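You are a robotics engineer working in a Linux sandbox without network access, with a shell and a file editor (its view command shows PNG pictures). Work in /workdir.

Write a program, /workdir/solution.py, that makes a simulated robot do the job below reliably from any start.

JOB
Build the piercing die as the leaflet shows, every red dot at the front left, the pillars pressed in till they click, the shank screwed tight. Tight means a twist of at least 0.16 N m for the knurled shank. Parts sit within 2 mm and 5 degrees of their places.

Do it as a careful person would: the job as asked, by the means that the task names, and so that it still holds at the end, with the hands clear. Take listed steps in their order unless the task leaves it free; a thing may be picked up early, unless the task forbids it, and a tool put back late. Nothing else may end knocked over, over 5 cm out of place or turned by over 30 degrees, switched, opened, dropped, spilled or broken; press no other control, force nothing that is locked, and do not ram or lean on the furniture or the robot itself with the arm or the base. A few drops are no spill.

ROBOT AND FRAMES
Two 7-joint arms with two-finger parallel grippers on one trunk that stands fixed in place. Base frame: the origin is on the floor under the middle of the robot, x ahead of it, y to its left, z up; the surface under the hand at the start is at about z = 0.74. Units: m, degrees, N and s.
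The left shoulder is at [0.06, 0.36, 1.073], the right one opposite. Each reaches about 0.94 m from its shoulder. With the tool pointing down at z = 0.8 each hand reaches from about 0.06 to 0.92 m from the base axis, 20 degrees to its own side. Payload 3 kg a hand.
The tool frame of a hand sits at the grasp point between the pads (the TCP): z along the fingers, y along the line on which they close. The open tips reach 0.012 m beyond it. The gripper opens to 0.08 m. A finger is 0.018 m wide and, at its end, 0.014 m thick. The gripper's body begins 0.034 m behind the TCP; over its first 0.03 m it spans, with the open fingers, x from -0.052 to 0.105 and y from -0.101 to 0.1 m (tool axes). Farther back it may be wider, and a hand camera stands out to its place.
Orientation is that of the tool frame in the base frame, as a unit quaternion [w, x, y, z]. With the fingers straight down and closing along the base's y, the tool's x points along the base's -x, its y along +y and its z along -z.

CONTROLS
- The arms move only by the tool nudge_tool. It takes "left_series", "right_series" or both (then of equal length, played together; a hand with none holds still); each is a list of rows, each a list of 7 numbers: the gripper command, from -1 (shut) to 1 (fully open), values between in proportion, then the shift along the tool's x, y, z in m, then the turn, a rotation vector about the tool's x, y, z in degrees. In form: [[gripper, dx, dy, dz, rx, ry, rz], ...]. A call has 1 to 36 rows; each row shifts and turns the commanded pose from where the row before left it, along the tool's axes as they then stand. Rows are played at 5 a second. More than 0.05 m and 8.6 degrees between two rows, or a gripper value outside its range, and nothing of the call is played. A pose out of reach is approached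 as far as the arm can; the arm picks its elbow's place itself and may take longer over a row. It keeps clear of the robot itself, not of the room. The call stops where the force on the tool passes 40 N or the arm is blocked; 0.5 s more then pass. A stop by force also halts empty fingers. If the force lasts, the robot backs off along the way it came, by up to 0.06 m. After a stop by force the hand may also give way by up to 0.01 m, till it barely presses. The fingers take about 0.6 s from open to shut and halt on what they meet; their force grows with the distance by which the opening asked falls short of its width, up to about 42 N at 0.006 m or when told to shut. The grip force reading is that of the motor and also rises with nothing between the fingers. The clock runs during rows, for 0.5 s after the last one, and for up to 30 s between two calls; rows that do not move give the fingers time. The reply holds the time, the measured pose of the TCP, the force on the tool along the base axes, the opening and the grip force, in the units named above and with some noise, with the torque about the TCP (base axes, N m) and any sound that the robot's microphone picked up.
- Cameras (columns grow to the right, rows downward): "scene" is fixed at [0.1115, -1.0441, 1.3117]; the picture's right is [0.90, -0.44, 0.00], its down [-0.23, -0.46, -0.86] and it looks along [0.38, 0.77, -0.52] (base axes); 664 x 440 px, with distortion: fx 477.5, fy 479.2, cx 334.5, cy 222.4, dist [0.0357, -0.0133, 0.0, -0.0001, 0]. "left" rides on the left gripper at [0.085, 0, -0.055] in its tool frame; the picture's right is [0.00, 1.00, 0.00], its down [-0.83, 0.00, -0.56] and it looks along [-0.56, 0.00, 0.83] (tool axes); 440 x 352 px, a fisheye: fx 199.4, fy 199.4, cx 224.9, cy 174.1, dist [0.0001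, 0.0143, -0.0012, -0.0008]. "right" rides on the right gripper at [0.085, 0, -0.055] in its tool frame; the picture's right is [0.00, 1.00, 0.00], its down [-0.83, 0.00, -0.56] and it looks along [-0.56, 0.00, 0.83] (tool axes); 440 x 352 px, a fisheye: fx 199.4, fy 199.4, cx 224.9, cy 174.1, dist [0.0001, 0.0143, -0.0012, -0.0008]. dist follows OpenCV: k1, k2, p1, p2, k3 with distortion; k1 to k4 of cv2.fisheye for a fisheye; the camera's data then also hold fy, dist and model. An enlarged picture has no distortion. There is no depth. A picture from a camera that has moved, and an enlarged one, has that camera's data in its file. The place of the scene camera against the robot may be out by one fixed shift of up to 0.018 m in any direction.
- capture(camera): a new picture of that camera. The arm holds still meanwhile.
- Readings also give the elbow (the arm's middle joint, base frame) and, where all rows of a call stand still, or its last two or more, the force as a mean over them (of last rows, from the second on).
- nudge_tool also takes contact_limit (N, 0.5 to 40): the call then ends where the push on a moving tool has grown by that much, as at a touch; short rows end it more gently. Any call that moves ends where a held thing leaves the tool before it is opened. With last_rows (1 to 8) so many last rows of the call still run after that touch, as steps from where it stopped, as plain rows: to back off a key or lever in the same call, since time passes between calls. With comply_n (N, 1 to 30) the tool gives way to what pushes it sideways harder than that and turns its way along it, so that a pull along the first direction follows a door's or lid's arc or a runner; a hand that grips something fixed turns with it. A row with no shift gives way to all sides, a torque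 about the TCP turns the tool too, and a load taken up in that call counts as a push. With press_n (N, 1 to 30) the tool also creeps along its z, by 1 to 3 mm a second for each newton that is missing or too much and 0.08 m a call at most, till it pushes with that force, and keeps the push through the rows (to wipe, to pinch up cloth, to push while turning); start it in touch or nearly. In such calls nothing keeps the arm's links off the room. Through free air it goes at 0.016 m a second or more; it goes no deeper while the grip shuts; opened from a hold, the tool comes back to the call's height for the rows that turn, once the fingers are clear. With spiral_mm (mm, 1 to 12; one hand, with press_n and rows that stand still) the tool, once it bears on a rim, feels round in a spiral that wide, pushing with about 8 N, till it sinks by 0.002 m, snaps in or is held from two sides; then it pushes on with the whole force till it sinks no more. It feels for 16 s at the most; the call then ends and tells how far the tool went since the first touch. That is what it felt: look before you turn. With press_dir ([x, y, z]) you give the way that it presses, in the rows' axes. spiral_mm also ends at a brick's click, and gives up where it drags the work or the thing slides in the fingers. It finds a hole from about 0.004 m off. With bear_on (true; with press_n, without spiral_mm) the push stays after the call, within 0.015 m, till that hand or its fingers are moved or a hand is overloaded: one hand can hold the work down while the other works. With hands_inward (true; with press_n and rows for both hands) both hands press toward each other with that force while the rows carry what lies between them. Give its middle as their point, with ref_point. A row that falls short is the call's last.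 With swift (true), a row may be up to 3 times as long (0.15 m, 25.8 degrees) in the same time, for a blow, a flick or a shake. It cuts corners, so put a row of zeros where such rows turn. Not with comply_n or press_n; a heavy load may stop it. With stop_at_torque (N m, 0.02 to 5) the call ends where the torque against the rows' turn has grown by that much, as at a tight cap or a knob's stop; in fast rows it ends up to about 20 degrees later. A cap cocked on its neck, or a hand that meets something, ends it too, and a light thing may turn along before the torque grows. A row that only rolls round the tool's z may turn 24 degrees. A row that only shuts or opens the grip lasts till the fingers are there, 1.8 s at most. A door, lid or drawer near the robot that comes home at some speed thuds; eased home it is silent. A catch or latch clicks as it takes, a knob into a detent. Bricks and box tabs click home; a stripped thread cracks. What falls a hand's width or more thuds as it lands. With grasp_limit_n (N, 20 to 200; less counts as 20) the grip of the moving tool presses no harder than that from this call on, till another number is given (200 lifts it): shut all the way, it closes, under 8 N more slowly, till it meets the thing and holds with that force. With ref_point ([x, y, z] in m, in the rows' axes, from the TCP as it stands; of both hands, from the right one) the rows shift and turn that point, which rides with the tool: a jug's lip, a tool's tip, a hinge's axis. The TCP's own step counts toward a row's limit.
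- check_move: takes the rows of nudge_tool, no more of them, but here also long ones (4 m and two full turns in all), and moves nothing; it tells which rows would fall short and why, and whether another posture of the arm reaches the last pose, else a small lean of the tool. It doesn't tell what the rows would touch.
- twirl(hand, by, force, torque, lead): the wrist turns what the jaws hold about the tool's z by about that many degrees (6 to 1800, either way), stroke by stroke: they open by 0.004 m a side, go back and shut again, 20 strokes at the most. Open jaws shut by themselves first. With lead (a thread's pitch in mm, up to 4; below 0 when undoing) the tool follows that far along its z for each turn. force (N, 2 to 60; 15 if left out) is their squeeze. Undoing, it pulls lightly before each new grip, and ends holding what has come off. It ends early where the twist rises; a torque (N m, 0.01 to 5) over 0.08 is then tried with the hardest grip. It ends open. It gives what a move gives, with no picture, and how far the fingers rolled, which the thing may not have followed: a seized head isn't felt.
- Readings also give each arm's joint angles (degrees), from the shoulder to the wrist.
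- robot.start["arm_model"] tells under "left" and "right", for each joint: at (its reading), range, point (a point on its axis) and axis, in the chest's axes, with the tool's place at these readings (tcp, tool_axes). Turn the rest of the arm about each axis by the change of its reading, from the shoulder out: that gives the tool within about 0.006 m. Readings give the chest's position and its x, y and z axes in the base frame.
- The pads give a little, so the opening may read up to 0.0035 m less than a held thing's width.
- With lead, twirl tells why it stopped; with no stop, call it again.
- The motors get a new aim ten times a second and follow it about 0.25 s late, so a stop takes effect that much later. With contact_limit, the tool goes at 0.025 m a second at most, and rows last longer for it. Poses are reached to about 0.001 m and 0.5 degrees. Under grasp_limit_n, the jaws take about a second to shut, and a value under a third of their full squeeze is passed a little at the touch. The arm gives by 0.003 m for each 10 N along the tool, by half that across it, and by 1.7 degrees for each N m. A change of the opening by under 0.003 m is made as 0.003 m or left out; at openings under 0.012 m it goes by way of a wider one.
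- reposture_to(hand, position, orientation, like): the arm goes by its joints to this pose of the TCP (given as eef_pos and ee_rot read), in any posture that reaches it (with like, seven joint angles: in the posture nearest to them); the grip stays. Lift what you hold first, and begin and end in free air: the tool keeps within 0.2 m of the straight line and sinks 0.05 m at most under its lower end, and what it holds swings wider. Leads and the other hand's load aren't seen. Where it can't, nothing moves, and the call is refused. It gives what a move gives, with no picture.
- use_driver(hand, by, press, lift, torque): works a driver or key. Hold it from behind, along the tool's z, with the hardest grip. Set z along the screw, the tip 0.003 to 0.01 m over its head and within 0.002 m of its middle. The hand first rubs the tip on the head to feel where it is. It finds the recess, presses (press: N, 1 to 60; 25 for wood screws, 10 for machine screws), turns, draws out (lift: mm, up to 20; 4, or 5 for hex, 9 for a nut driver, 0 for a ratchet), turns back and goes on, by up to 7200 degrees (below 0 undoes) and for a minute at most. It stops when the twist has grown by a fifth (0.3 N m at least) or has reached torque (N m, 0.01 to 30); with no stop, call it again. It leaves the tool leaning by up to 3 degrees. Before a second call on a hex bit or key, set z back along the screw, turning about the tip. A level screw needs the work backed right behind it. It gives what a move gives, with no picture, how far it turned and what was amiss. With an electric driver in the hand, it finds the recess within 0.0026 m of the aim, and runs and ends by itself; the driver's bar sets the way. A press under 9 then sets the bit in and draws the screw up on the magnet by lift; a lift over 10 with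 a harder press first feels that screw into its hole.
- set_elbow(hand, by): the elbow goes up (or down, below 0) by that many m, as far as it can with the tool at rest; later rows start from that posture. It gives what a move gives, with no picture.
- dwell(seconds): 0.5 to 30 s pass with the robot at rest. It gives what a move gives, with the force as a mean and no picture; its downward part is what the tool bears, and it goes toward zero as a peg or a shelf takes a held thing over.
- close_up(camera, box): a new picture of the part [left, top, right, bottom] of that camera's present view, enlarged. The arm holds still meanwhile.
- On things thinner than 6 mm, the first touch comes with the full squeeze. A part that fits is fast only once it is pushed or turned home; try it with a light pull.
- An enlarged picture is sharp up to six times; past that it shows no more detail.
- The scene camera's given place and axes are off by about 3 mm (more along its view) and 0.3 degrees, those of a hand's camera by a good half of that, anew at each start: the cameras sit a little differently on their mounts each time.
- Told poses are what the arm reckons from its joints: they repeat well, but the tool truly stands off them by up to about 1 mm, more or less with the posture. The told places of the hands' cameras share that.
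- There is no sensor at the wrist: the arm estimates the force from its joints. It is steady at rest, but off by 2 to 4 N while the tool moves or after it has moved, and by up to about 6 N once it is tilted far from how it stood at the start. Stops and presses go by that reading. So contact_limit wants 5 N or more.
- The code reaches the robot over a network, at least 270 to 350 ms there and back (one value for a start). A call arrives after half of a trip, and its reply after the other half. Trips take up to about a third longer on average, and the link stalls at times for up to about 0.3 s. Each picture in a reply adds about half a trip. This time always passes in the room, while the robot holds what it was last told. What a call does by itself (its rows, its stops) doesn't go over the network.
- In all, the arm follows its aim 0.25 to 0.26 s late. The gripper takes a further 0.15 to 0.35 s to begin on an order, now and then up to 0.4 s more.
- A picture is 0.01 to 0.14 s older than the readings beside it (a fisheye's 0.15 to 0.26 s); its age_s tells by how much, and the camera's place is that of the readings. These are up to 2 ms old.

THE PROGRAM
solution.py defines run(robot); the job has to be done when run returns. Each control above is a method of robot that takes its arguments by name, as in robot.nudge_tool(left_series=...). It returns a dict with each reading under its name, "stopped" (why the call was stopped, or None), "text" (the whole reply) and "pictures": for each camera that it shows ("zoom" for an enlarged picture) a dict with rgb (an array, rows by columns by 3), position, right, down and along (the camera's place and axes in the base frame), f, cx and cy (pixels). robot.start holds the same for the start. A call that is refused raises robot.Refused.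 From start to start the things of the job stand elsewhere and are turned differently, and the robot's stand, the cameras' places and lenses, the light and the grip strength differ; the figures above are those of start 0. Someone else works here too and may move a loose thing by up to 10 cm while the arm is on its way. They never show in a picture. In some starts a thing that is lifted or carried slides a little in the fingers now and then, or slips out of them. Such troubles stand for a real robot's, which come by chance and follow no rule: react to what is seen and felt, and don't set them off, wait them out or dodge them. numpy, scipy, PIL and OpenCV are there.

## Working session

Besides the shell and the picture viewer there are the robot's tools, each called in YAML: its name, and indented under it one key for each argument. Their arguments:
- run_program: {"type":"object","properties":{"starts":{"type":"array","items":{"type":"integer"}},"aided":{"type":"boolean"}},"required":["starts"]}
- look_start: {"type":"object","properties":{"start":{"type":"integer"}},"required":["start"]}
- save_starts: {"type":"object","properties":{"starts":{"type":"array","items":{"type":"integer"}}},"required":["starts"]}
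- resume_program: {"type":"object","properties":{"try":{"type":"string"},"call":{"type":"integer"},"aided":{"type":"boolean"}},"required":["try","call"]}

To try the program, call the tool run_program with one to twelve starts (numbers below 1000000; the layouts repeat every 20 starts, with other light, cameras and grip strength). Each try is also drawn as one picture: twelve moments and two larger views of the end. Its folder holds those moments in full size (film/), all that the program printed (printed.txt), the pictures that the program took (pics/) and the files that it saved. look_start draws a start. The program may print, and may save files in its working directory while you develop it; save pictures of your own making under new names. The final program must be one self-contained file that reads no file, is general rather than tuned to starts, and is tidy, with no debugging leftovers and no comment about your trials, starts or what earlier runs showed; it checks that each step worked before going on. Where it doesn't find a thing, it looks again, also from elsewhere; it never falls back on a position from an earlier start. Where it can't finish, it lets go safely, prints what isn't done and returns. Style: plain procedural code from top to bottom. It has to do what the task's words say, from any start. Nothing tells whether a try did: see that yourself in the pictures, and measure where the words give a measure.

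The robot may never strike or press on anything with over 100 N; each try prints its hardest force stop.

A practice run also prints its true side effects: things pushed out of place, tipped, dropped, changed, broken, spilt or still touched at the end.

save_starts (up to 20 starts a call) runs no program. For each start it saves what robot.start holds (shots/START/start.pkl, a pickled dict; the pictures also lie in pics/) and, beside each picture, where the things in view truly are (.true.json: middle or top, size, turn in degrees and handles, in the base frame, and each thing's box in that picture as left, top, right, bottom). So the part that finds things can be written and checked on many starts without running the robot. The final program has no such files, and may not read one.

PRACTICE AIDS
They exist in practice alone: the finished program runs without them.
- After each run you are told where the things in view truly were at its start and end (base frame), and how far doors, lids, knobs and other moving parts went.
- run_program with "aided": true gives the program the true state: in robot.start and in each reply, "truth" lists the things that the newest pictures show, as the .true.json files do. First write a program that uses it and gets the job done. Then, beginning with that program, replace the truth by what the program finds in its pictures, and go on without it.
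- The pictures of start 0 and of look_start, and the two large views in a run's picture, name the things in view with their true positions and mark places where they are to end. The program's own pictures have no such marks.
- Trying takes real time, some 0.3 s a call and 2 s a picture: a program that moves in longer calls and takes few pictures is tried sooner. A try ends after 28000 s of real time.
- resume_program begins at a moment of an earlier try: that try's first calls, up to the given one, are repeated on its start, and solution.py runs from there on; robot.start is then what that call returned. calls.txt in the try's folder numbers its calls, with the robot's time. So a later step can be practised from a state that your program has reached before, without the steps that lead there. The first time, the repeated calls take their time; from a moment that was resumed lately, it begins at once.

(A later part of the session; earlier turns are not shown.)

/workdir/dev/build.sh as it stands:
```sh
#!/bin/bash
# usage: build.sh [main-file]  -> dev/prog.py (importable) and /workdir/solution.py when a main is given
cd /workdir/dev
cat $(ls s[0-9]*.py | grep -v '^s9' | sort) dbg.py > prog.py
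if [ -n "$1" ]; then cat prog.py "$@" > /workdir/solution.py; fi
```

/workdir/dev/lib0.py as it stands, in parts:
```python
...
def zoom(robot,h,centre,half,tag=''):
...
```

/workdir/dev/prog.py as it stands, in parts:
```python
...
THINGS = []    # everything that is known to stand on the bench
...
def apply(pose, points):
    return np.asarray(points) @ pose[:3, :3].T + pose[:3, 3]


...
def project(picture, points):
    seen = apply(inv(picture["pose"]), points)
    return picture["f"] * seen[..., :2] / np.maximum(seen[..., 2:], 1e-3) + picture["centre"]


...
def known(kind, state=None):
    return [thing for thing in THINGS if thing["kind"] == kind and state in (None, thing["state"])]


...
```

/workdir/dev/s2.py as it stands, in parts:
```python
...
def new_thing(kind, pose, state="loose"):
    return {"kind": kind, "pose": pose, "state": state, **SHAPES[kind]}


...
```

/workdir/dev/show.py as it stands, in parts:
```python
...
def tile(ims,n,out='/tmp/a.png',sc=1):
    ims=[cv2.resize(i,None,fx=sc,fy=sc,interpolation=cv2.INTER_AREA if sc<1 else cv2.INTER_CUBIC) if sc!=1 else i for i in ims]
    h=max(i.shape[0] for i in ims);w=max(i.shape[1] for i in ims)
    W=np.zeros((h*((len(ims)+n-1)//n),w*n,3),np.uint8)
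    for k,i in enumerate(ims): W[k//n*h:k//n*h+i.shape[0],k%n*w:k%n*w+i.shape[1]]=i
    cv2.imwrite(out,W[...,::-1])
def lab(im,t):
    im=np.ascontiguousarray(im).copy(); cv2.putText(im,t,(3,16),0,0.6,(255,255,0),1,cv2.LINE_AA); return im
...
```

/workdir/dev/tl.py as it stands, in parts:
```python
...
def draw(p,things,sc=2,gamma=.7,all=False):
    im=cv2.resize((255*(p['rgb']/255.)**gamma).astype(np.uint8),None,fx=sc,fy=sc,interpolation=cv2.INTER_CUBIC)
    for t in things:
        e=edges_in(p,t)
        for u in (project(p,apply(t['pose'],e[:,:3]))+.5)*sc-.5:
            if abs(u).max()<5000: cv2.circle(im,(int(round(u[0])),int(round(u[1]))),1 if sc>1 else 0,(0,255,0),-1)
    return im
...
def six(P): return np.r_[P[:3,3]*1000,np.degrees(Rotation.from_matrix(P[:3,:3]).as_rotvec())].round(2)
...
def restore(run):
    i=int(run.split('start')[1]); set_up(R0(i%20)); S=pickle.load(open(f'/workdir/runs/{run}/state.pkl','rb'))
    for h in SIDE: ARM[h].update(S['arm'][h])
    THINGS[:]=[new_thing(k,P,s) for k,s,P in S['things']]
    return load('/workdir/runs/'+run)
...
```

View /workdir/start0/pics/000_scene.png

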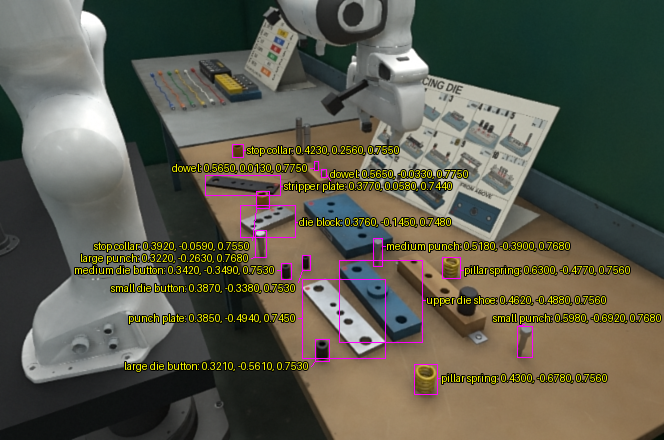

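```bash
cd /workdir; ls runs; tail -40 runs/014_start3/printed.txt; cat runs/014_start3/calls.txt | tail -30; ls /tmp/*.png; ls shots/0 shots/0/pics
```

```text
002_start0
003_start0
004_start0
005_start0
006_start7
007_start0
007_start1
007_start2
007_start3
007_start4
007_start5
007_start6
007_start7
007_start8
007_start9
008_start10
008_start11
008_start12
008_start13
008_start14
008_start15
008_start16
008_start17
008_start18
008_start19
009_start27
010_start0
011_start0
012_start0
013_start0
014_start0
014_start1
014_start3
015_start3
016_start3
017_start3
018_start3
  near 0.45 [-1.03 -1.39  0.09  0.    0.    0.  ]
  hold 0.47 [-0.17  0.57 -0.19  0.32 -0.03  0.  ] 0.0148
  slid? 0.27 0.28 [ -2.09  -0.38   7.7    0.08 -11.4    0.01]
  hold 0.27 [ 0.5   0.02  0.67  0.04  0.02 -0.  ] 0.0148
  die 0.12 [-0.53  0.43 -0.13  0.    0.    0.02]
  slid? 0.28 0.27 [ 4.7  -0.37  5.42  0.01 -9.11 -0.01]
  hold 0.28 [-0.52  0.04 -0.99 -0.01 -0.07  0.  ] 0.0146
  die 0.13 [-0.29  0.29 -0.4   0.    0.    0.01]
      880.0 right {'contact_limit': 12} err [ 1.   0.4 55.7] F [-0.1, -0.1, 1.4] T [-0.11, -0.15, 0.06] w 0.0148 stopped in row 3 (right hand): F changed by as much as was a {}
  in True [ 1.14 -0.27 53.7 ] -2 46
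      881.5 right {'contact_limit': 16} err [ 0.5  0.4 55.7] F [-0.1, -0.2, -0.2] T [0.05, -0.1, 0.06] w 0.0148 stopped in row 3 (right hand): F changed by as much as was a {}
  in True [ 1.12 -0.05 53.7 ] -2 46
      898.9 right {'press_n': 8, 'spiral_mm': 4, 'press_dir': [-0.00777397566863887, -0.011048199581870208, 0.999908747130608]} err [ 1.1  0.1 -0.5] F [-0.7, 0.6, 8.8] T [0.42, 0.02, 0.04] w 0.0148  {}
  spiral [ 1.86 -0.72 53.2 ] 0.0, -210.0]
the right tool went since the first touch: [0.0015, 0.0004, -0.0004]
chest position: [-0.0002, 0.0002, 1.073]
chest axes: [[1.0, 0.0, 0.0002], [0.0, 1.0, -0.0002], [-0.0002, 0.0002, 1.0]]
      900.5 right {'contact_limit': 20} err [-0.  -0.7 55.1] F [-0.5, -0.9, 3.6] T [0.23, -0.15, 0.02] w 0.0148 stopped in row 4 (right hand): F changed by as much as was a {}
  in True [-0.29  0.16 53.11] -2 46
      917.8 right {'press_n': 8, 'spiral_mm': 4, 'press_dir': [-0.0013346175160527858, -0.006186477579111879, 0.9999799729450837]} err [-1.6  1.8  0.1] F [-0.8, -2.8, 7.2] T [0.14, 0.03, -0.09] w 0.0148  {}
  spiral [-0.17  2.18 53.21] z of: [160.0, -210.0]
the right tool went since the first touch: [-0.001, 0.0018, -0.0001]
chest position: [-0.0002, -0.0, 1.073]
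chest axes: [[1.0, 0.0, 0.0002], [0.0, 1.0, 0.0], [-0.0002, 0.0, 1.0]]
      919.4 right {'contact_limit': 20} err [ 0.5  0.1 55.4] F [-0.7, -0.1, 2.7] T [-0.05, -0.01, -0.14] w 0.0148 stopped in row 4 (right hand): F changed by as much as was a {}
  in True [ 0.65 -0.34 53.4 ] -2 46
      936.4 right {'press_n': 8, 'spiral_mm': 4, 'press_dir': [-0.0013346175160525537, -0.0061864775791114586, 0.9999799729450832]} err [-0.9  0.6 -0.3] F [-1.4, -3.1, 7.2] T [0.13, -0.01, 0.02] w 0.0148  {}
  spiral [ 0.23  0.82 53.1 ]  of: [160.0, -210.0]
the right tool went since the first touch: [-0.0007, 0.0008, -0.0002]
chest position: [-0.0002, -0.0, 1.073]
chest axes: [[1.0, 0.0, 0.0002], [0.0, 1.0, 0.0], [-0.0002, 0.0, 1.0]]
  went False
  after 0.09 [ 0.06 -0.09 24.68]
('medium punch', 0, 0, 58, 104) right cost 0.3 grip [ 0.  0. 60.] pitch -0 yaws -30 90 spare 9.000000000000002 fall 0.0 t=943 pic 187
  hover 0.46 [-1.12 -0.73 -0.03  0.    0.    0.  ]
  near 0.43 [-1.14 -1.03  0.27  0.    0.    0.  ]
  hold 0.59 [-0.54  0.63 -0.34 -0.04  0.09  0.  ] 0.0168
Trying again, as the right hand was stopped on its way: it fell short.
   at 963.6 pic 190 []
TROUBLE the medium punch could not be brought to its place
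415 869.8 s nudge_tool
416 873.4 s nudge_tool
417 873.7 s close_up
418 874.3 s close_up
419 876.2 s nudge_tool
420 876.6 s close_up
421 877.2 s close_up
422 878.6 s nudge_tool
423 880.0 s nudge_tool
424 881.5 s nudge_tool
425 898.9 s nudge_tool
426 900.5 s nudge_tool
427 917.8 s nudge_tool
428 919.4 s nudge_tool
429 936.4 s nudge_tool
430 938.9 s nudge_tool
431 940.8 s nudge_tool
432 941.2 s close_up
433 943.0 s nudge_tool
434 943.4 s close_up
435 947.7 s nudge_tool
436 948.0 s close_up
437 951.6 s nudge_tool
438 952.0 s close_up
439 953.9 s nudge_tool
440 955.8 s nudge_tool
441 956.1 s close_up
442 957.8 s nudge_tool
443 963.6 s nudge_tool
444 965.3 s nudge_tool
/tmp/a.png
/tmp/b.png
/tmp/sc0.png
/tmp/sc12.png
/tmp/sc18.png
/tmp/sc6.png
shots/0:
pics
start.pkl

shots/0/pics:
000_left.json
000_left.png
000_left.true.json
000_right.json
000_right.png
000_right.true.json
000_scene.json
000_scene.png
000_scene.true.json
```

```bash
cd /workdir; ls runs/002_start0 runs/002_start0/pics runs/003_start0/pics runs/004_start0/pics | head -80; ls dev; cat dev/show.py dev/data.py
```

```text
runs/002_start0:
calls.txt
film
film.png
pics
printed.txt
solution.py

runs/002_start0/pics:
000_left.json
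000_left.png
000_right.json
000_right.png
000_scene.json
000_scene.png
001_zoom.json
001_zoom.png
002_zoom.json
002_zoom.png
003_zoom.json
003_zoom.png
004_zoom.json
004_zoom.png
005_zoom.json
005_zoom.png
006_zoom.json
006_zoom.png
007_zoom.json
007_zoom.png
008_zoom.json
008_zoom.png
009_zoom.json
009_zoom.png
010_zoom.json
010_zoom.png
011_zoom.json
011_zoom.png
013_zoom.json
013_zoom.png

runs/003_start0/pics:
000_left.json
000_left.png
000_right.json
000_right.png
000_scene.json
000_scene.png
002_zoom.json
002_zoom.png
003_zoom.json
003_zoom.png
004_zoom.json
004_zoom.png
005_zoom.json
005_zoom.png
006_zoom.json
006_zoom.png
007_zoom.json
007_zoom.png
008_zoom.json
008_zoom.png
009_zoom.json
009_zoom.png
012_zoom.json
012_zoom.png
015_zoom.json
015_zoom.png
017_zoom.json
017_zoom.png
020_zoom.json
020_zoom.png
022_zoom.json
022_zoom.png
025_zoom.json
025_zoom.png
030_right.json
030_right.png

runs/004_start0/pics:
000_left.json
build.sh
data.py
dbg.py
e1.py
e2.py
e3.py
e4.py
fit0.py
lib0.py
m1.py
m2.py
m3.py
m4.py
m_a.py
ortho.py
prof.py
prog.py
s1.py
s2.py
s3.py
s3b.py
s4.py
s5.py
s6.py
s7.py
s8.py
s8b.py
s8c.py
show.py
t1.py
t10.py
t2.py
t3.py
t4.py
t5.py
t6.py
t7.py
t8.py
t9.py
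tl.py
tp.py
v.py
import sys,pickle,numpy as np,cv2
def tile(ims,n,out='/tmp/a.png',sc=1):
    ims=[cv2.resize(i,None,fx=sc,fy=sc,interpolation=cv2.INTER_AREA if sc<1 else cv2.INTER_CUBIC) if sc!=1 else i for i in ims]
    h=max(i.shape[0] for i in ims);w=max(i.shape[1] for i in ims)
    W=np.zeros((h*((len(ims)+n-1)//n),w*n,3),np.uint8)
    for k,i in enumerate(ims): W[k//n*h:k//n*h+i.shape[0],k%n*w:k%n*w+i.shape[1]]=i
    cv2.imwrite(out,W[...,::-1])
def lab(im,t):
    im=np.ascontiguousarray(im).copy(); cv2.putText(im,t,(3,16),0,0.6,(255,255,0),1,cv2.LINE_AA); return im
if __name__=='__main__':
    L=pickle.load(open(sys.argv[1],'rb')); idx=eval(sys.argv[2]) if len(sys.argv)>2 else range(len(L))
    tile([lab(L[i]['rgb'],f"{i} {L[i]['tag']}") for i in idx if i<len(L)],int(sys.argv[3]),sc=float(sys.argv[4]))
def load(path):
    L=pickle.load(open(path if path.endswith('pkl') else path+'/log.pkl','rb'))
    for p in L:
        if 'jpg' in p: p['rgb']=np.ascontiguousarray(cv2.imdecode(p.pop('jpg'),1)[...,::-1])
    return L
import json,pickle,numpy as np
def start(i): return pickle.load(open(f'/workdir/shots/{i}/start.pkl','rb'))
def truth(i):
    th={}
    for c in ('scene','left','right'):
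        for t in json.load(open(f'/workdir/shots/{i}/pics/000_{c}.true.json'))['things']:
            th[(t['name'],tuple(t['centre']))]=t
    return list(th.values())
def origin(i):
    d=[t['centre'] for t in truth(i) if t['name']=='dowel']
    d.sort(key=lambda c:c[1]); return np.array([d[1][0]-0.015,d[1][1]-0.013])
```

```bash
cd /workdir/dev; cat > /tmp/l.py <<'E'
import sys; sys.path.insert(0,'/workdir/dev')
from show import *
import glob
fs=sorted(glob.glob('/workdir/runs/003_start0/pics/*zoom.png'))
tile([lab(cv2.imread(f)[...,::-1],f[-12:-9]) for f in fs],5,sc=.5)
E
python3 /tmp/l.py
```

```text
(no output)
```

View /tmp/a.png

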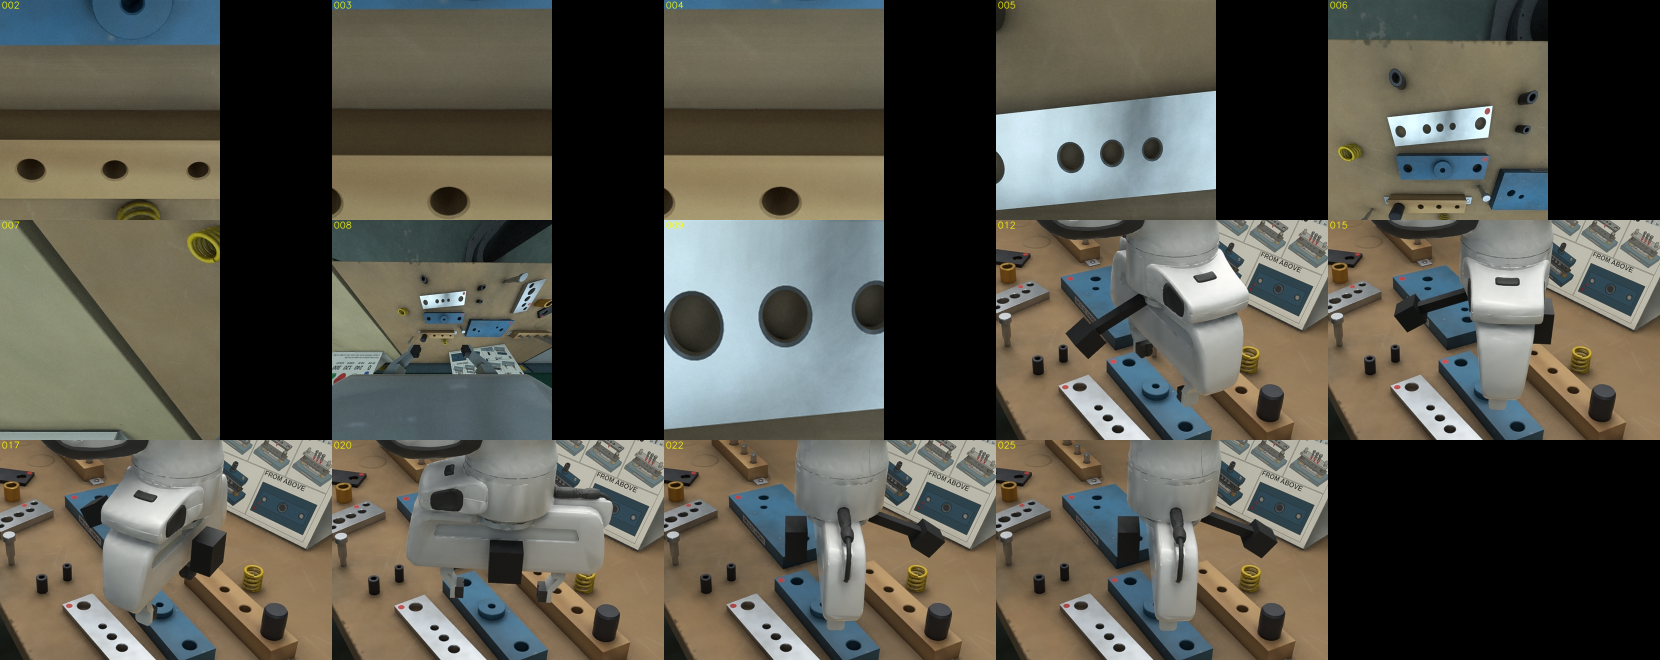

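```bash
cd /workdir/dev; cat > /tmp/l.py <<'E'
import sys; sys.path.insert(0,'/workdir/dev')
from show import *
import glob
fs=sorted(glob.glob('/workdir/runs/002_start0/pics/*zoom.png'))
tile([lab(cv2.imread(f)[...,::-1],f[-12:-9]) for f in fs],4,sc=.55)
E
python3 /tmp/l.py
```

```text
(no output)
```

View /tmp/a.png

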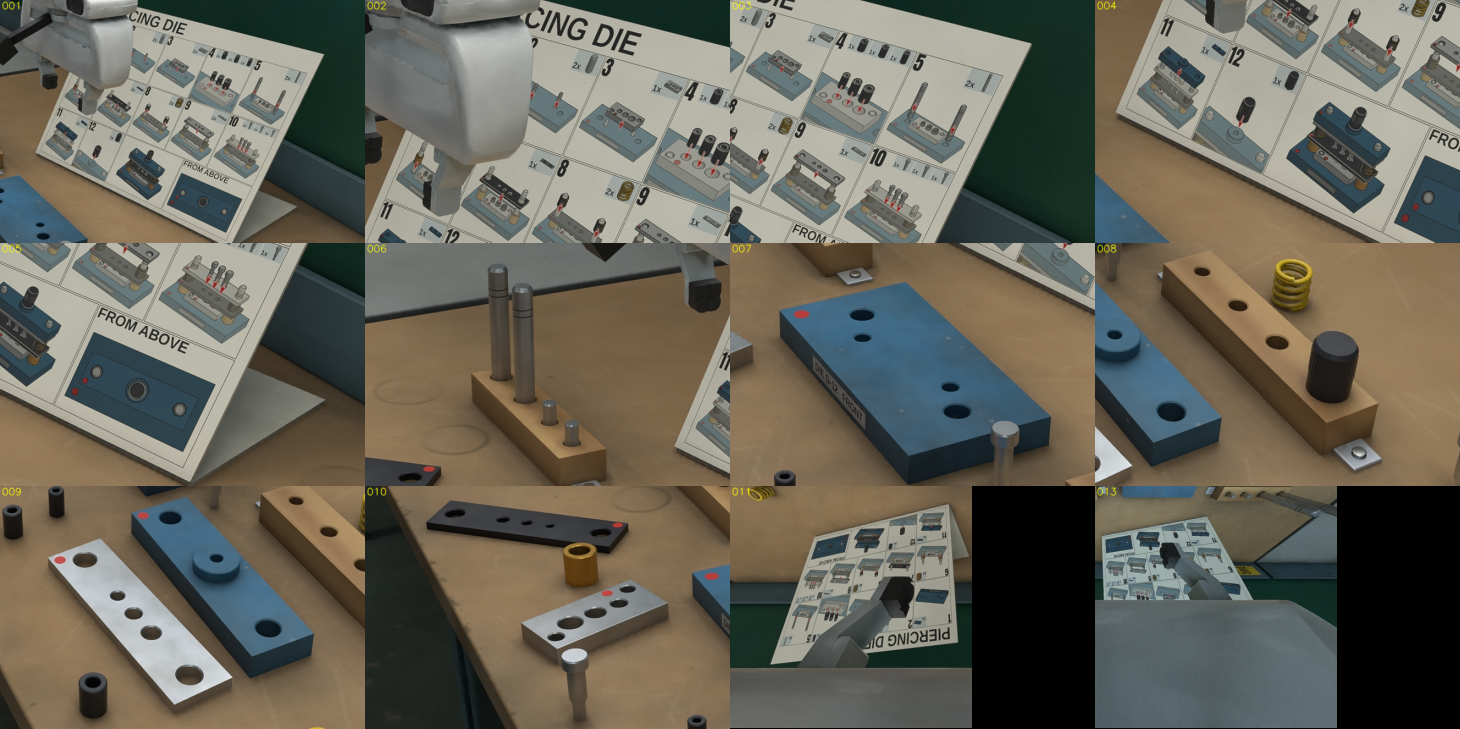

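```bash
cd /workdir/dev; cat > /tmp/l.py <<'E'
import sys; sys.path.insert(0,'/workdir/dev')
from show import *
a=cv2.imread('/workdir/runs/002_start0/pics/004_zoom.png')[...,::-1]
b=cv2.imread('/workdir/runs/002_start0/pics/003_zoom.png')[...,::-1]
tile([a[60:400,20:600],b[200:440,60:460]],1,sc=2)
E
python3 /tmp/l.py
```

```text
(no output)
```

View /tmp/a.png

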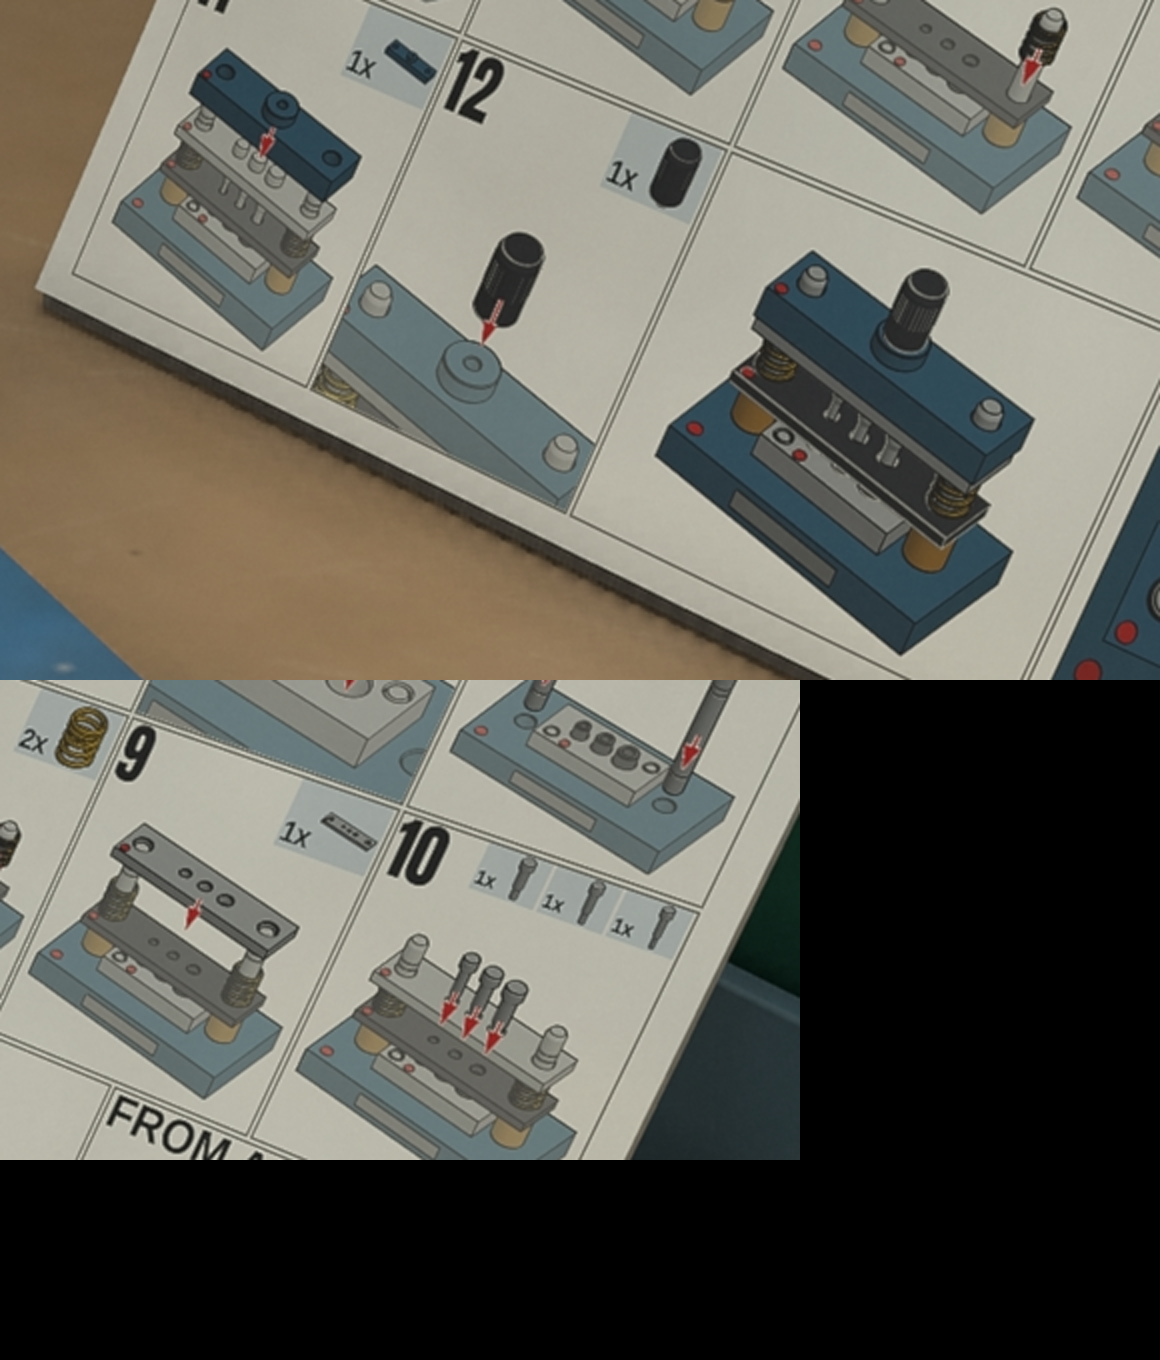

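```bash
cd /workdir; tail -32 solution.py | cut -c1-400; for r in 015 016 017 018; do echo == $r; cut -c1-170 runs/${r}_start3/printed.txt | head -30; done; grep -n "stripper" -A14 runs/014_start3/printed.txt | cut -c1-200 | sed -n 2,30p
```

```text
import numpy as np
from scipy.spatial.transform import Rotation
def run(robot):
    def pose(r):
        w,x,y,z=r["right_ee_rot"]; return np.array(r["right_eef_pos"])*1000,Rotation.from_quat([x,y,z,w])
    p0,R0=pose(robot.start); out=[]; last=[robot.start]
    def go(tag,d,n=1,rest=0,a=(0,0,0),**o):
        r=robot.nudge_tool(right_series=[[-1,*(np.array(d)/n/1000),*(np.array(a)/n)]]*n+[[-1,0,0,0,0,0,0]]*rest,**o)
        p,R=pose(r); last[0]=r
        e=R0.inv().apply(p-p0); F=R0.inv().apply(r["right_force"]); T=R0.inv().apply(r["right_torque"]); a=np.degrees((R0.inv()*R).as_rotvec())
        if tag: out.append(f"{tag} at {e[0]:.1f} {e[1]:.1f} {e[2]:.1f} F {F[0]:.1f} {F[1]:.1f} {F[2]:.1f} Ty {T[1]:.2f} a {a[0]:.1f} {a[1]:.1f} {a[2]:.1f} t {r['time']:.0f} {(r['stopped'] or '')[:50]}")
        return r["stopped"]
    def to(x,y,z,tag=""):
        p,R=pose(last[0]); go(tag,R.inv().apply(p0+R0.apply([x,y,z])-p),4,a=np.degrees((R.inv()*R0).as_rotvec()))
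    for x,y,c in ((0.3,0,1),(3.3,0,1),(1.8,1.5,1),(1.8,-1.5,1),(-0.3,0,1),(0.3,0,2)):
        to(x,y,0,f"-- {x} {y} c{c}")
        for k in range(3): go("in",[0,0,5],10,comply_n=c,contact_limit=8)
        if go("on",[0,0,20],10,comply_n=c,contact_limit=8): break
        go("up",[0,0,-36],18,comply_n=1)
        robot.close_up(camera="right",box=[140,0,310,200])
        if last[0]["right_width"]<.04: break
    print("\n".join(out))
== 015
start [ 625.4 -310.5  894.7] [-0.002, 0.71, -0.704, 0.002] [-0.7, -0.6, -3.5] [-0.03, -0.1, 0.13]  
0 [ 625.6 -310.7  892.9] [-0.001, 0.71, -0.704, 0.002] [-0.5, -0.6, -3.4] [0.03, -0.09, 0.13]  
1 [ 625.7 -310.9  892.4] [-0.002, 0.71, -0.704, 0.002] [-0.5, -0.6, -3.4] [0.0, -0.11, 0.14]  
2 [ 625.7 -310.9  890.7] [-0.002, 0.71, -0.704, 0.002] [-0.2, -0.7, -2.8] [-0.01, -0.15, 0.16]  
3 [ 625.7 -311.4  889.3] [-0.001, 0.71, -0.704, 0.002] [-0.3, -0.4, -3.3] [-0.07, -0.17, 0.14]  
4 [ 625.9 -311.5  889. ] [-0.001, 0.71, -0.705, 0.002] [-1.2, -2.2, -2.2] [-0.17, -0.23, 0.13]  
5 [ 625.8 -311.5  888.9] [-0.001, 0.71, -0.705, 0.002] [-0.8, -3.2, 0.0] [-0.1, -0.22, 0.09]  
6 [ 625.8 -312.   888.2] [-0.002, 0.71, -0.705, 0.002] [-4.1, -4.6, 1.7] [0.04, -0.16, 0.15]  
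7 [ 625.8 -312.3  887.8] [-0.001, 0.71, -0.705, 0.001] [-4.4, -4.6, 3.7] [0.14, -0.09, 0.23]  
8 [ 625.6 -312.2  884. ] [0.0, 0.709, -0.705, 0.003] [-3.3, -3.9, -0.1] [-0.17, -0.13, 0.1]  
9 [ 625.7 -312.   882.4] [0.001, 0.709, -0.705, 0.004] [-2.4, -3.3, -1.0] [-0.27, -0.05, 0.08]  
10 [ 625.5 -312.1  880.9] [0.001, 0.708, -0.706, 0.003] [-2.2, -3.7, -0.5] [-0.22, -0.07, 0.05]  
11 [ 625.6 -312.   880.6] [0.001, 0.708, -0.706, 0.003] [-2.7, -3.8, 1.3] [-0.25, -0.09, 0.04]  
12 [ 625.6 -312.   880.4] [0.001, 0.708, -0.706, 0.003] [-3.6, -4.0, 3.6] [-0.25, -0.09, 0.04]  
13 [ 625.6 -312.   880.4] [0.001, 0.708, -0.706, 0.004] [-4.3, -4.1, 5.9] [-0.26, -0.05, 0.02]  
== 016
up e 0.1 -0.5 -0.4 F 0.6 -0.3 7.5 a 0.0 0.0 0.0
dn e 0.3 -0.8 0.0 F 0.2 0.2 4.0 a 0.0 0.0 0.0
up e 0.5 -0.7 0.1 F -0.5 -0.2 6.5 a 0.0 0.0 0.0
dn e 0.8 -0.7 0.0 F -0.1 0.1 3.3 a 0.0 0.0 0.0
up e 0.1 -0.3 0.4 F 0.2 1.2 7.0 a 0.0 0.0 0.0
dn e 0.3 -0.6 -0.2 F -0.0 1.0 3.8 a 0.0 0.0 0.0
up e 0.6 -0.8 -0.2 F 0.1 -0.6 7.0 a 0.0 0.0 0.0
zero e 0.6 -0.7 0.2 F 0.2 -0.4 6.9 a 0.0 0.0 0.0
zero e 0.6 -0.7 0.2 F 0.1 -0.4 6.9 a 0.0 0.0 0.0
x.3 e 0.3 -0.7 0.2 F 0.2 -0.5 6.9 a 0.0 0.0 0.0
x.3 e 0.0 -0.7 0.2 F 0.1 -0.5 6.9 a 0.0 0.0 0.0
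x.3 e -0.3 -0.7 0.2 F 0.1 -0.5 7.0 a 0.0 0.0 0.0
x.3 e 0.5 -1.1 -0.1 F -0.4 -0.1 6.6 a 0.0 0.0 0.0
x.3 e 0.1 -1.0 -0.1 F -0.4 0.1 6.6 a 0.0 0.0 0.0
x.3 e 0.2 -0.6 0.0 F -0.6 -0.1 5.3 a 0.0 0.0 0.0
dn2 e 0.1 -0.6 0.0 F -0.5 -0.3 4.7 a 0.0 0.0 0.0
dn2 e 0.2 -0.9 0.1 F -1.0 -0.6 4.3 a 0.0 0.0 0.0
dn2 e 0.6 -0.7 0.5 F -0.6 -0.5 4.2 a 0.0 0.0 0.0
dn2 e 0.6 -0.8 -0.2 F -0.7 -0.7 4.1 a 0.0 0.0 0.0
dn2 e 0.7 -0.7 -0.2 F -1.0 -1.2 4.1 a 0.0 0.0 0.0
dn2 e 0.1 -0.3 0.8 F -0.3 -1.5 4.1 a -0.1 0.1 -0.0
x-.5dn3 e 0.5 -0.5 0.6 F -0.1 -0.8 4.2 a 0.0 0.0 0.0
x-.5dn3 e 0.2 0.2 0.5 F 1.0 -0.8 4.0 a 0.0 0.0 0.0
x-.5dn3 e 0.4 -0.9 0.2 F 0.4 -0.7 5.1 a 0.0 0.0 0.0
x-.5dn3 e 0.2 -0.4 0.0 F 0.6 -1.4 4.1 a 0.0 0.0 0.0
up e 0.4 -0.6 0.3 F 0.1 -0.1 5.8 a 0.0 0.0 0.0
dn cl e 0.2 -0.2 -0.2 F -1.1 -0.1 4.3 a 0.0 0.0 0.0
up e 0.6 -0.7 0.0 F -0.1 -0.9 6.4 a 0.0 0.0 0.0
dn cl e 0.7 -0.5 0.0 F -0.2 -0.2 3.7 a 0.0 0.0 0.0
== 017
-- 1.8 0 c2 at 2.6 -0.2 0.8 F 0.5 -0.1 4.6 a 0.0 0.0 0.0 
in at 2.3 -0.3 21.7 F 1.0 3.2 3.3 a -0.3 0.8 0.4 
on at 2.3 0.1 42.2 F -0.7 0.0 4.2 a -0.2 1.1 0.3 
-- 0.6 0 c2 at 0.4 0.5 -0.4 F 0.6 -0.1 -0.8 a 0.2 0.0 0.0 
in at 0.5 0.3 8.9 F -0.2 1.0 -2.5 a -0.2 0.3 -0.0 stopped in row 14 (right hand): the force on the t
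on at 0.4 0.3 8.9 F -0.3 0.8 -1.5 a -0.2 0.3 -0.2 stopped in row 3 (right hand): the force on the to
-- 3.0 0 c2 at 4.1 -0.7 -0.6 F -1.8 -0.2 0.1 a -0.2 0.2 0.3 
in at 3.8 -0.1 8.5 F -1.3 -0.1 -1.6 a -0.2 0.0 0.3 stopped in row 14 (right hand): the force on the t
on at 3.8 -0.1 8.5 F -0.8 -0.6 -0.1 a -0.2 0.0 0.3 stopped in row 3 (right hand): the force on the to
-- 1.8 1.2 c2 at 3.0 0.8 -0.3 F 0.8 -1.1 0.5 a -0.2 -0.0 -0.2 
in at 3.0 1.4 8.7 F 0.5 -0.0 -2.9 a 0.1 0.7 -0.2 stopped in row 14 (right hand): the force on the t
on at 3.0 1.5 8.7 F -0.4 -0.2 -1.1 a 0.1 0.7 -0.2 stopped in row 3 (right hand): the force on the to
-- 1.8 -1.5 c2 at 2.1 -2.1 0.0 F 0.4 -0.1 -0.7 a 0.0 -0.2 0.3 
in at 2.2 -2.0 8.6 F 0.3 -0.2 -1.8 a 0.3 0.0 -0.0 stopped in row 14 (right hand): the force on the t
on at 2.1 -2.1 8.6 F 0.2 -0.5 -0.5 a 0.3 0.0 -0.0 stopped in row 3 (right hand): the force on the to
-- 0 0 c1.2 at -0.3 -0.4 -0.5 F -0.1 -0.8 0.0 a 0.1 -0.6 0.0 
in at 0.4 -0.4 8.9 F 0.7 0.2 -2.5 a 0.3 0.0 -0.0 stopped in row 15 (right hand): the force on the t
on at 0.0 -0.2 9.0 F 0.1 -0.4 -0.8 a 0.3 0.0 -0.0 stopped in row 3 (right hand): the force on the to
-- 3.6 0 c1.2 at 4.1 -0.2 0.4 F -1.0 -0.6 0.5 a -0.0 0.2 -0.0 
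in at 3.9 -0.3 8.4 F 0.0 -0.6 -2.6 a -0.0 0.2 -0.0 stopped in row 14 (right hand): the force on the t
on at 3.8 -0.3 8.4 F -0.3 -1.2 -0.9 a -0.0 0.2 -0.0 stopped in row 3 (right hand): the force on the to
-- 0.6 0 c3 at 0.5 -0.9 -0.3 F 0.3 -1.6 1.2 a -0.0 0.2 -0.0 
in at 0.9 -0.7 9.0 F 0.6 -0.4 -1.9 a -0.0 0.2 -0.0 stopped in row 13 (right hand): the force on the t
on at 0.9 -0.6 8.9 F 0.7 -0.7 -0.7 a -0.0 0.2 -0.0 stopped in row 3 (right hand): the force on the to
== 018
-- 0.3 0 c1 at 0.1 -0.2 -0.1 F 0.6 0.6 3.6 Ty 0.01 a 0.0 0.0 0.0 t 623 
in at 0.6 -1.3 4.8 F 0.8 0.2 2.4 Ty 0.03 a -0.5 0.5 -0.0 t 626 
in at 1.9 -0.6 7.0 F 2.0 2.6 -0.0 Ty -0.13 a -0.6 0.4 0.3 t 628 
in at 2.1 -0.5 14.6 F 2.8 3.2 1.9 Ty -0.10 a -1.0 1.0 0.5 t 631 
on at 2.0 -0.2 35.8 F 1.2 3.3 2.9 Ty 0.11 a 0.1 2.0 0.6 t 634 
up at 0.6 -4.5 3.8 F 0.4 0.0 0.5 Ty -0.06 a 0.6 2.8 1.6 t 638 stopped in row 15 (right hand): the held thing lef
4-('dowel', -44, -15, 12, 24) right cost 0.8 grip [ 0.  0. 29.] pitch -0 yaws 30 15 spare 9.000000000000002 fall 0.0 t=150 pic 40
5-  hover 0.66 [-1.02 -1.31  0.13  0.    0.   -0.  ]
6-  neighbour die block 0.73 [ 0.88 -0.74]
7-  neighbour pillar 0.75 [0.29 1.71]
8-  neighbour dowel 0.59 [-0.95 -0.05]
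9-  near 0.53 [-0.92 -1.33 -0.01  0.    0.   -0.  ]
10-  hold 0.51 [ 0.13  0.77  0.    0.01 -0.11 -0.  ] 0.0109
11-  hold 0.49 [ 0.38 -0.12 -0.19  0.18  0.14  0.  ] 0.0109
12-  die 0.62 [ 0.45 -0.19  0.3   0.    0.   -0.12]
13-  hold 0.46 [ 0.21  0.02 -0.19  0.14  0.09  0.  ] 0.0109
14-  die 0.63 [ 0.48 -0.26  0.44  0.    0.   -0.15]
15-  in False [ 0.24 -0.14 -0.07] -2 12
16-  went True
17-  after 0.48 [-0.14  0.34  0.01]
--
95:  neighbour stripper plate 0.68 [ 1.15 -1.41]
96-  neighbour collar 0.58 [-0.75  1.01]
97-  near 0.54 [-0.77 -0.18  0.49  0.    0.    0.  ]
98-  hold 0.71 [ 0.95  0.65  0.16 -0.18 -0.25 -0.  ] 0.0179
99-  hold 0.69 [ 0.14  0.   -0.11 -0.03 -0.24 -0.  ] 0.0179
100-  die 0.5 [-0.55  0.11  0.95  0.    0.   -0.  ]
101-  hold 0.69 [ 0.03  0.01 -0.03 -0.01 -0.03 -0.  ] 0.0179
102-  die 0.54 [-0.5   0.    1.16  0.    0.   -0.1 ]
103-  in False [-0.14 -0.45  0.61] -2 20
104-  went True
105-      427.5 right {'press_n': 30, 'press_dir': [-0.0086301360779051, 0.0037469402496724618, 0.99995573961553]} err [ 0.3  0.2 -0.9] F [-8.5, 0.6, 28.2] T [0.0, 0.17, 0.11] w 0.0179  {'heard': 'sna
106-  click True [ 0.9  -0.25 -0.3 ]
107-  after 0.59 [ 0.73  0.14 -0.95]
108-('collar', -76, 0, 24, 136) right cost 2.1 grip [ 0.  0. 32.] pitch -0 yaws 45 15 spare 9.000000000000002 fall 50.0 t=434 pic 118
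```

```bash
cd /workdir; grep -n "^('stripper" -A22 runs/014_start3/printed.txt | cut -c1-220; grep -n "^('stripper" -A14 runs/014_start0/printed.txt | cut -c1-220;  cat dev/t10.py
```

```text
136:('stripper plate', 0, 0, 54, 136) right cost 2.3 grip [22.   0.  13.5] pitch -0 yaws 4 90 spare 9.000000000000002 fall 0.0 t=592 pic 140
137-  hover 0.68 [ 1.17 -0.96  0.96  0.    0.   -0.09]
138-  near 0.62 [ 1.3  -0.82  0.96  0.    0.   -0.09]
139-  hold 0.64 [-0.07  0.7   0.25 -0.16 -0.27  0.1 ] 0.0496
140-  hold 0.71 [-0.02 -0.01  0.06 -0.08  0.01 -0.04] 0.0496
141-  die 0.59 [-0.25  0.18 -0.    0.    0.   -0.02]
142-  hold 0.71 [-0.   -0.01  0.   -0.04  0.   -0.01] 0.0496
143-  die 0.67 [-0.21  0.11  0.05  0.    0.   -0.04]
144-      623.0 right {'contact_limit': 12} err [-0.4 -0.7 73.4] F [-1.8, -1.1, -0.4] T [-0.11, -0.01, -0.12] w 0.0498 stopped in row 5 (right hand): F changed by as much as was a {}
145-  in True [ 0.71 -0.41 71.48] -2 82
146-      624.5 right {'contact_limit': 16} err [-0.4 -0.6 73.4] F [-2.2, -1.4, -0.7] T [-0.01, -0.02, -0.07] w 0.0496 stopped in row 3 (right hand): F changed by as much as was a {}
147-  in True [ 0.63 -0.43 71.45] -2 82
148-      626.1 right {'contact_limit': 20} err [-0.4 -0.6 73.3] F [-2.5, -1.9, -0.1] T [0.31, 0.0, 0.07] w 0.0496 stopped in row 3 (right hand): F changed by as much as was a {}
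149-  in True [ 0.59 -0.43 71.41] -2 82
150-      627.7 right {'contact_limit': 20} err [-0.4 -0.6 73.3] F [-2.7, -2.5, -1.0] T [0.27, -0.09, -0.07] w 0.0496 stopped in row 3 (right hand): F changed by as much as was a {}
151-  in True [ 0.57 -0.45 71.44] -2 82
152-  went False
153-  after 0.07 [ 0.22 -0.16  1.67]
154-('spring', -76, 0, 62, 136) right cost 1.2 grip [ 0.  0. 32.] pitch -0 yaws -0 15 spare 9.000000000000002 fall 12.0 t=634 pic 149
155-  hover 0.35 [-0.17 -1.02 -0.13  0.    0.    0.  ]
156-  neighbour spring 0.38 [-0.05 -1.64]
157-  neighbour small punch 0.65 [-1.03 -1.03]
158-  near 0.36 [ 0.02 -1.26 -0.42  0.    0.    0.  ]
139:('stripper plate', 0, 0, 54, 136) right cost 2.4 grip [22.   0.  13.5] pitch -0 yaws -41 90 spare 9.000000000000002 fall 0.0 t=548 pic 139
140-  hover 0.7 [ 1.27 -1.81  1.01  0.    0.   -0.32]
141-  near 0.67 [ 1.33 -1.81  0.92  0.    0.   -0.33]
142-  hold 0.68 [-0.62  0.93  0.16  0.02 -0.11  0.28] 0.0496
143-  hold 0.69 [-0.02 -0.01  0.04  0.06 -0.01 -0.01] 0.0496
144-  die 0.62 [ 0.2  -0.02  0.03  0.    0.   -0.02]
145-  hold 0.7 [-0.    0.01 -0.03  0.03 -0.02 -0.  ] 0.0496
146-  die 0.47 [ 0.13 -0.16  0.02  0.    0.   -0.02]
147-      582.8 right {'contact_limit': 12} err [-0.7 -0.8  2.3] F [-4.8, -3.1, -3.1] T [0.11, 0.11, 0.01] w 0.0496 stopped in row 18 (right hand): F changed by as much as was  {}
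148-  in True [ 0.61 -0.82  0.6 ] -2 82
149-  went True
150-  after 0.67 [0.14 0.45 0.29]
151-('spring', -76, 0, 62, 136) right cost 1.2 grip [ 0.  0. 32.] pitch -0 yaws -15 30 spare 9.000000000000002 fall 12.0 t=589 pic 148
152-  hover 0.4 [-0.36 -0.13 -0.36  0.    0.    0.  ]
153-  near 0.12 [ 1.09  2.12 -0.39  0.    0.    0.  ]
from tl import *
L=restore('010_start0')
shoe=known('lower shoe')[0]; P0=shoe['pose'].copy()
for p in L[28:40]:
    shoe['pose']=P0.copy(); p['pose']=p['told']@ARM[p['hand']]['mount']
    s=fit([shoe],[p],[3,3,0,0,0,1],reach=2*MM); a=six(shoe['pose'])-six(P0)
    s2=fit([shoe],[p],[3,3,3,0,0,1],reach=1*MM); print(p['hand'],round(s,2),a[[0,1,5]],round(s2,2),(six(shoe['pose'])-six(P0))[[0,1,2,5]],round(yaw_of(p['tool'])),p['tool'][2,3].round(2),round(p['f']))
THINGS[:]=[t for t in THINGS if t['kind'] not in('dowel',)]
for p in L[:28]: p['pose']=p['told']@ARM[p['hand']]['mount']
DEBUG_V[0]=1; take_stock(L[:28])
tile([marked(p) for p in L[37:39]+L[40:]],5,sc=.85)
```

```bash
cd /workdir/dev; ./build.sh; cat > /tmp/l.py <<'E'
import sys; sys.path.insert(0,'/workdir/dev')
from tl import *
ims=[]
for run in ('014_start3','014_start0'):
    L=restore(run)
    k=[p['n'] for p in L if p.get('tag','').startswith('hover stripper')][0]
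    print([(p['n'],p.get('tag')) for p in L[k:k+10]])
    p=L[k+6]; THINGS[:]=[new_thing(a,P,s) for a,s,P in p['things']]
    pl=known('stripper plate')[0]; pil=known('pillar'); shoe=known('lower shoe')[0]
    print('plate in die',six(inv(shoe['pose'])@pl['pose']),'tool',six(inv(shoe['pose'])@p['tool']), 'eye',apply(inv(shoe['pose']),p['pose'][:3,3])*1000)
    for q in (L[k+5],p):
        im=draw(q,[pl]+pil,sc=4)
        c=(project(q,apply(pl['pose'],[.076,0,.008]))+.5)*4
        x,y=int(max(c[0]-250,0)),int(max(c[1]-250,0)); ims.append(im[y:y+500,x:x+500])
    ims.append(draw(p,[pl]+pil,sc=1.136))
tile(ims,3)
E
python3 /tmp/l.py
```

```text
[(140, 'hover stripper plate'), (141, 'near'), (142, 'hold'), (143, 'hold'), (144, 'die'), (145, 'hold'), (146, 'die'), (147, None), (148, 'after'), (149, 'hover spring')]
plate in die [ -0.23   0.17 141.82  -0.13  -0.14  -0.14] tool [  21.86    0.84  156.39 -179.84    0.13   -0.63] eye [105.9263   0.7711 210.121 ]
[(139, 'hover stripper plate'), (140, 'near'), (141, 'hold'), (142, 'hold'), (143, 'die'), (144, 'hold'), (145, 'die'), (146, None), (147, 'after'), (148, 'hover spring')]
plate in die [ -0.45   1.96 141.61   0.29  -0.37  -0.45] tool [  21.89    2.63  156.12 -179.82    0.27   -0.79] eye [105.6251  -0.5366 210.6528]
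```

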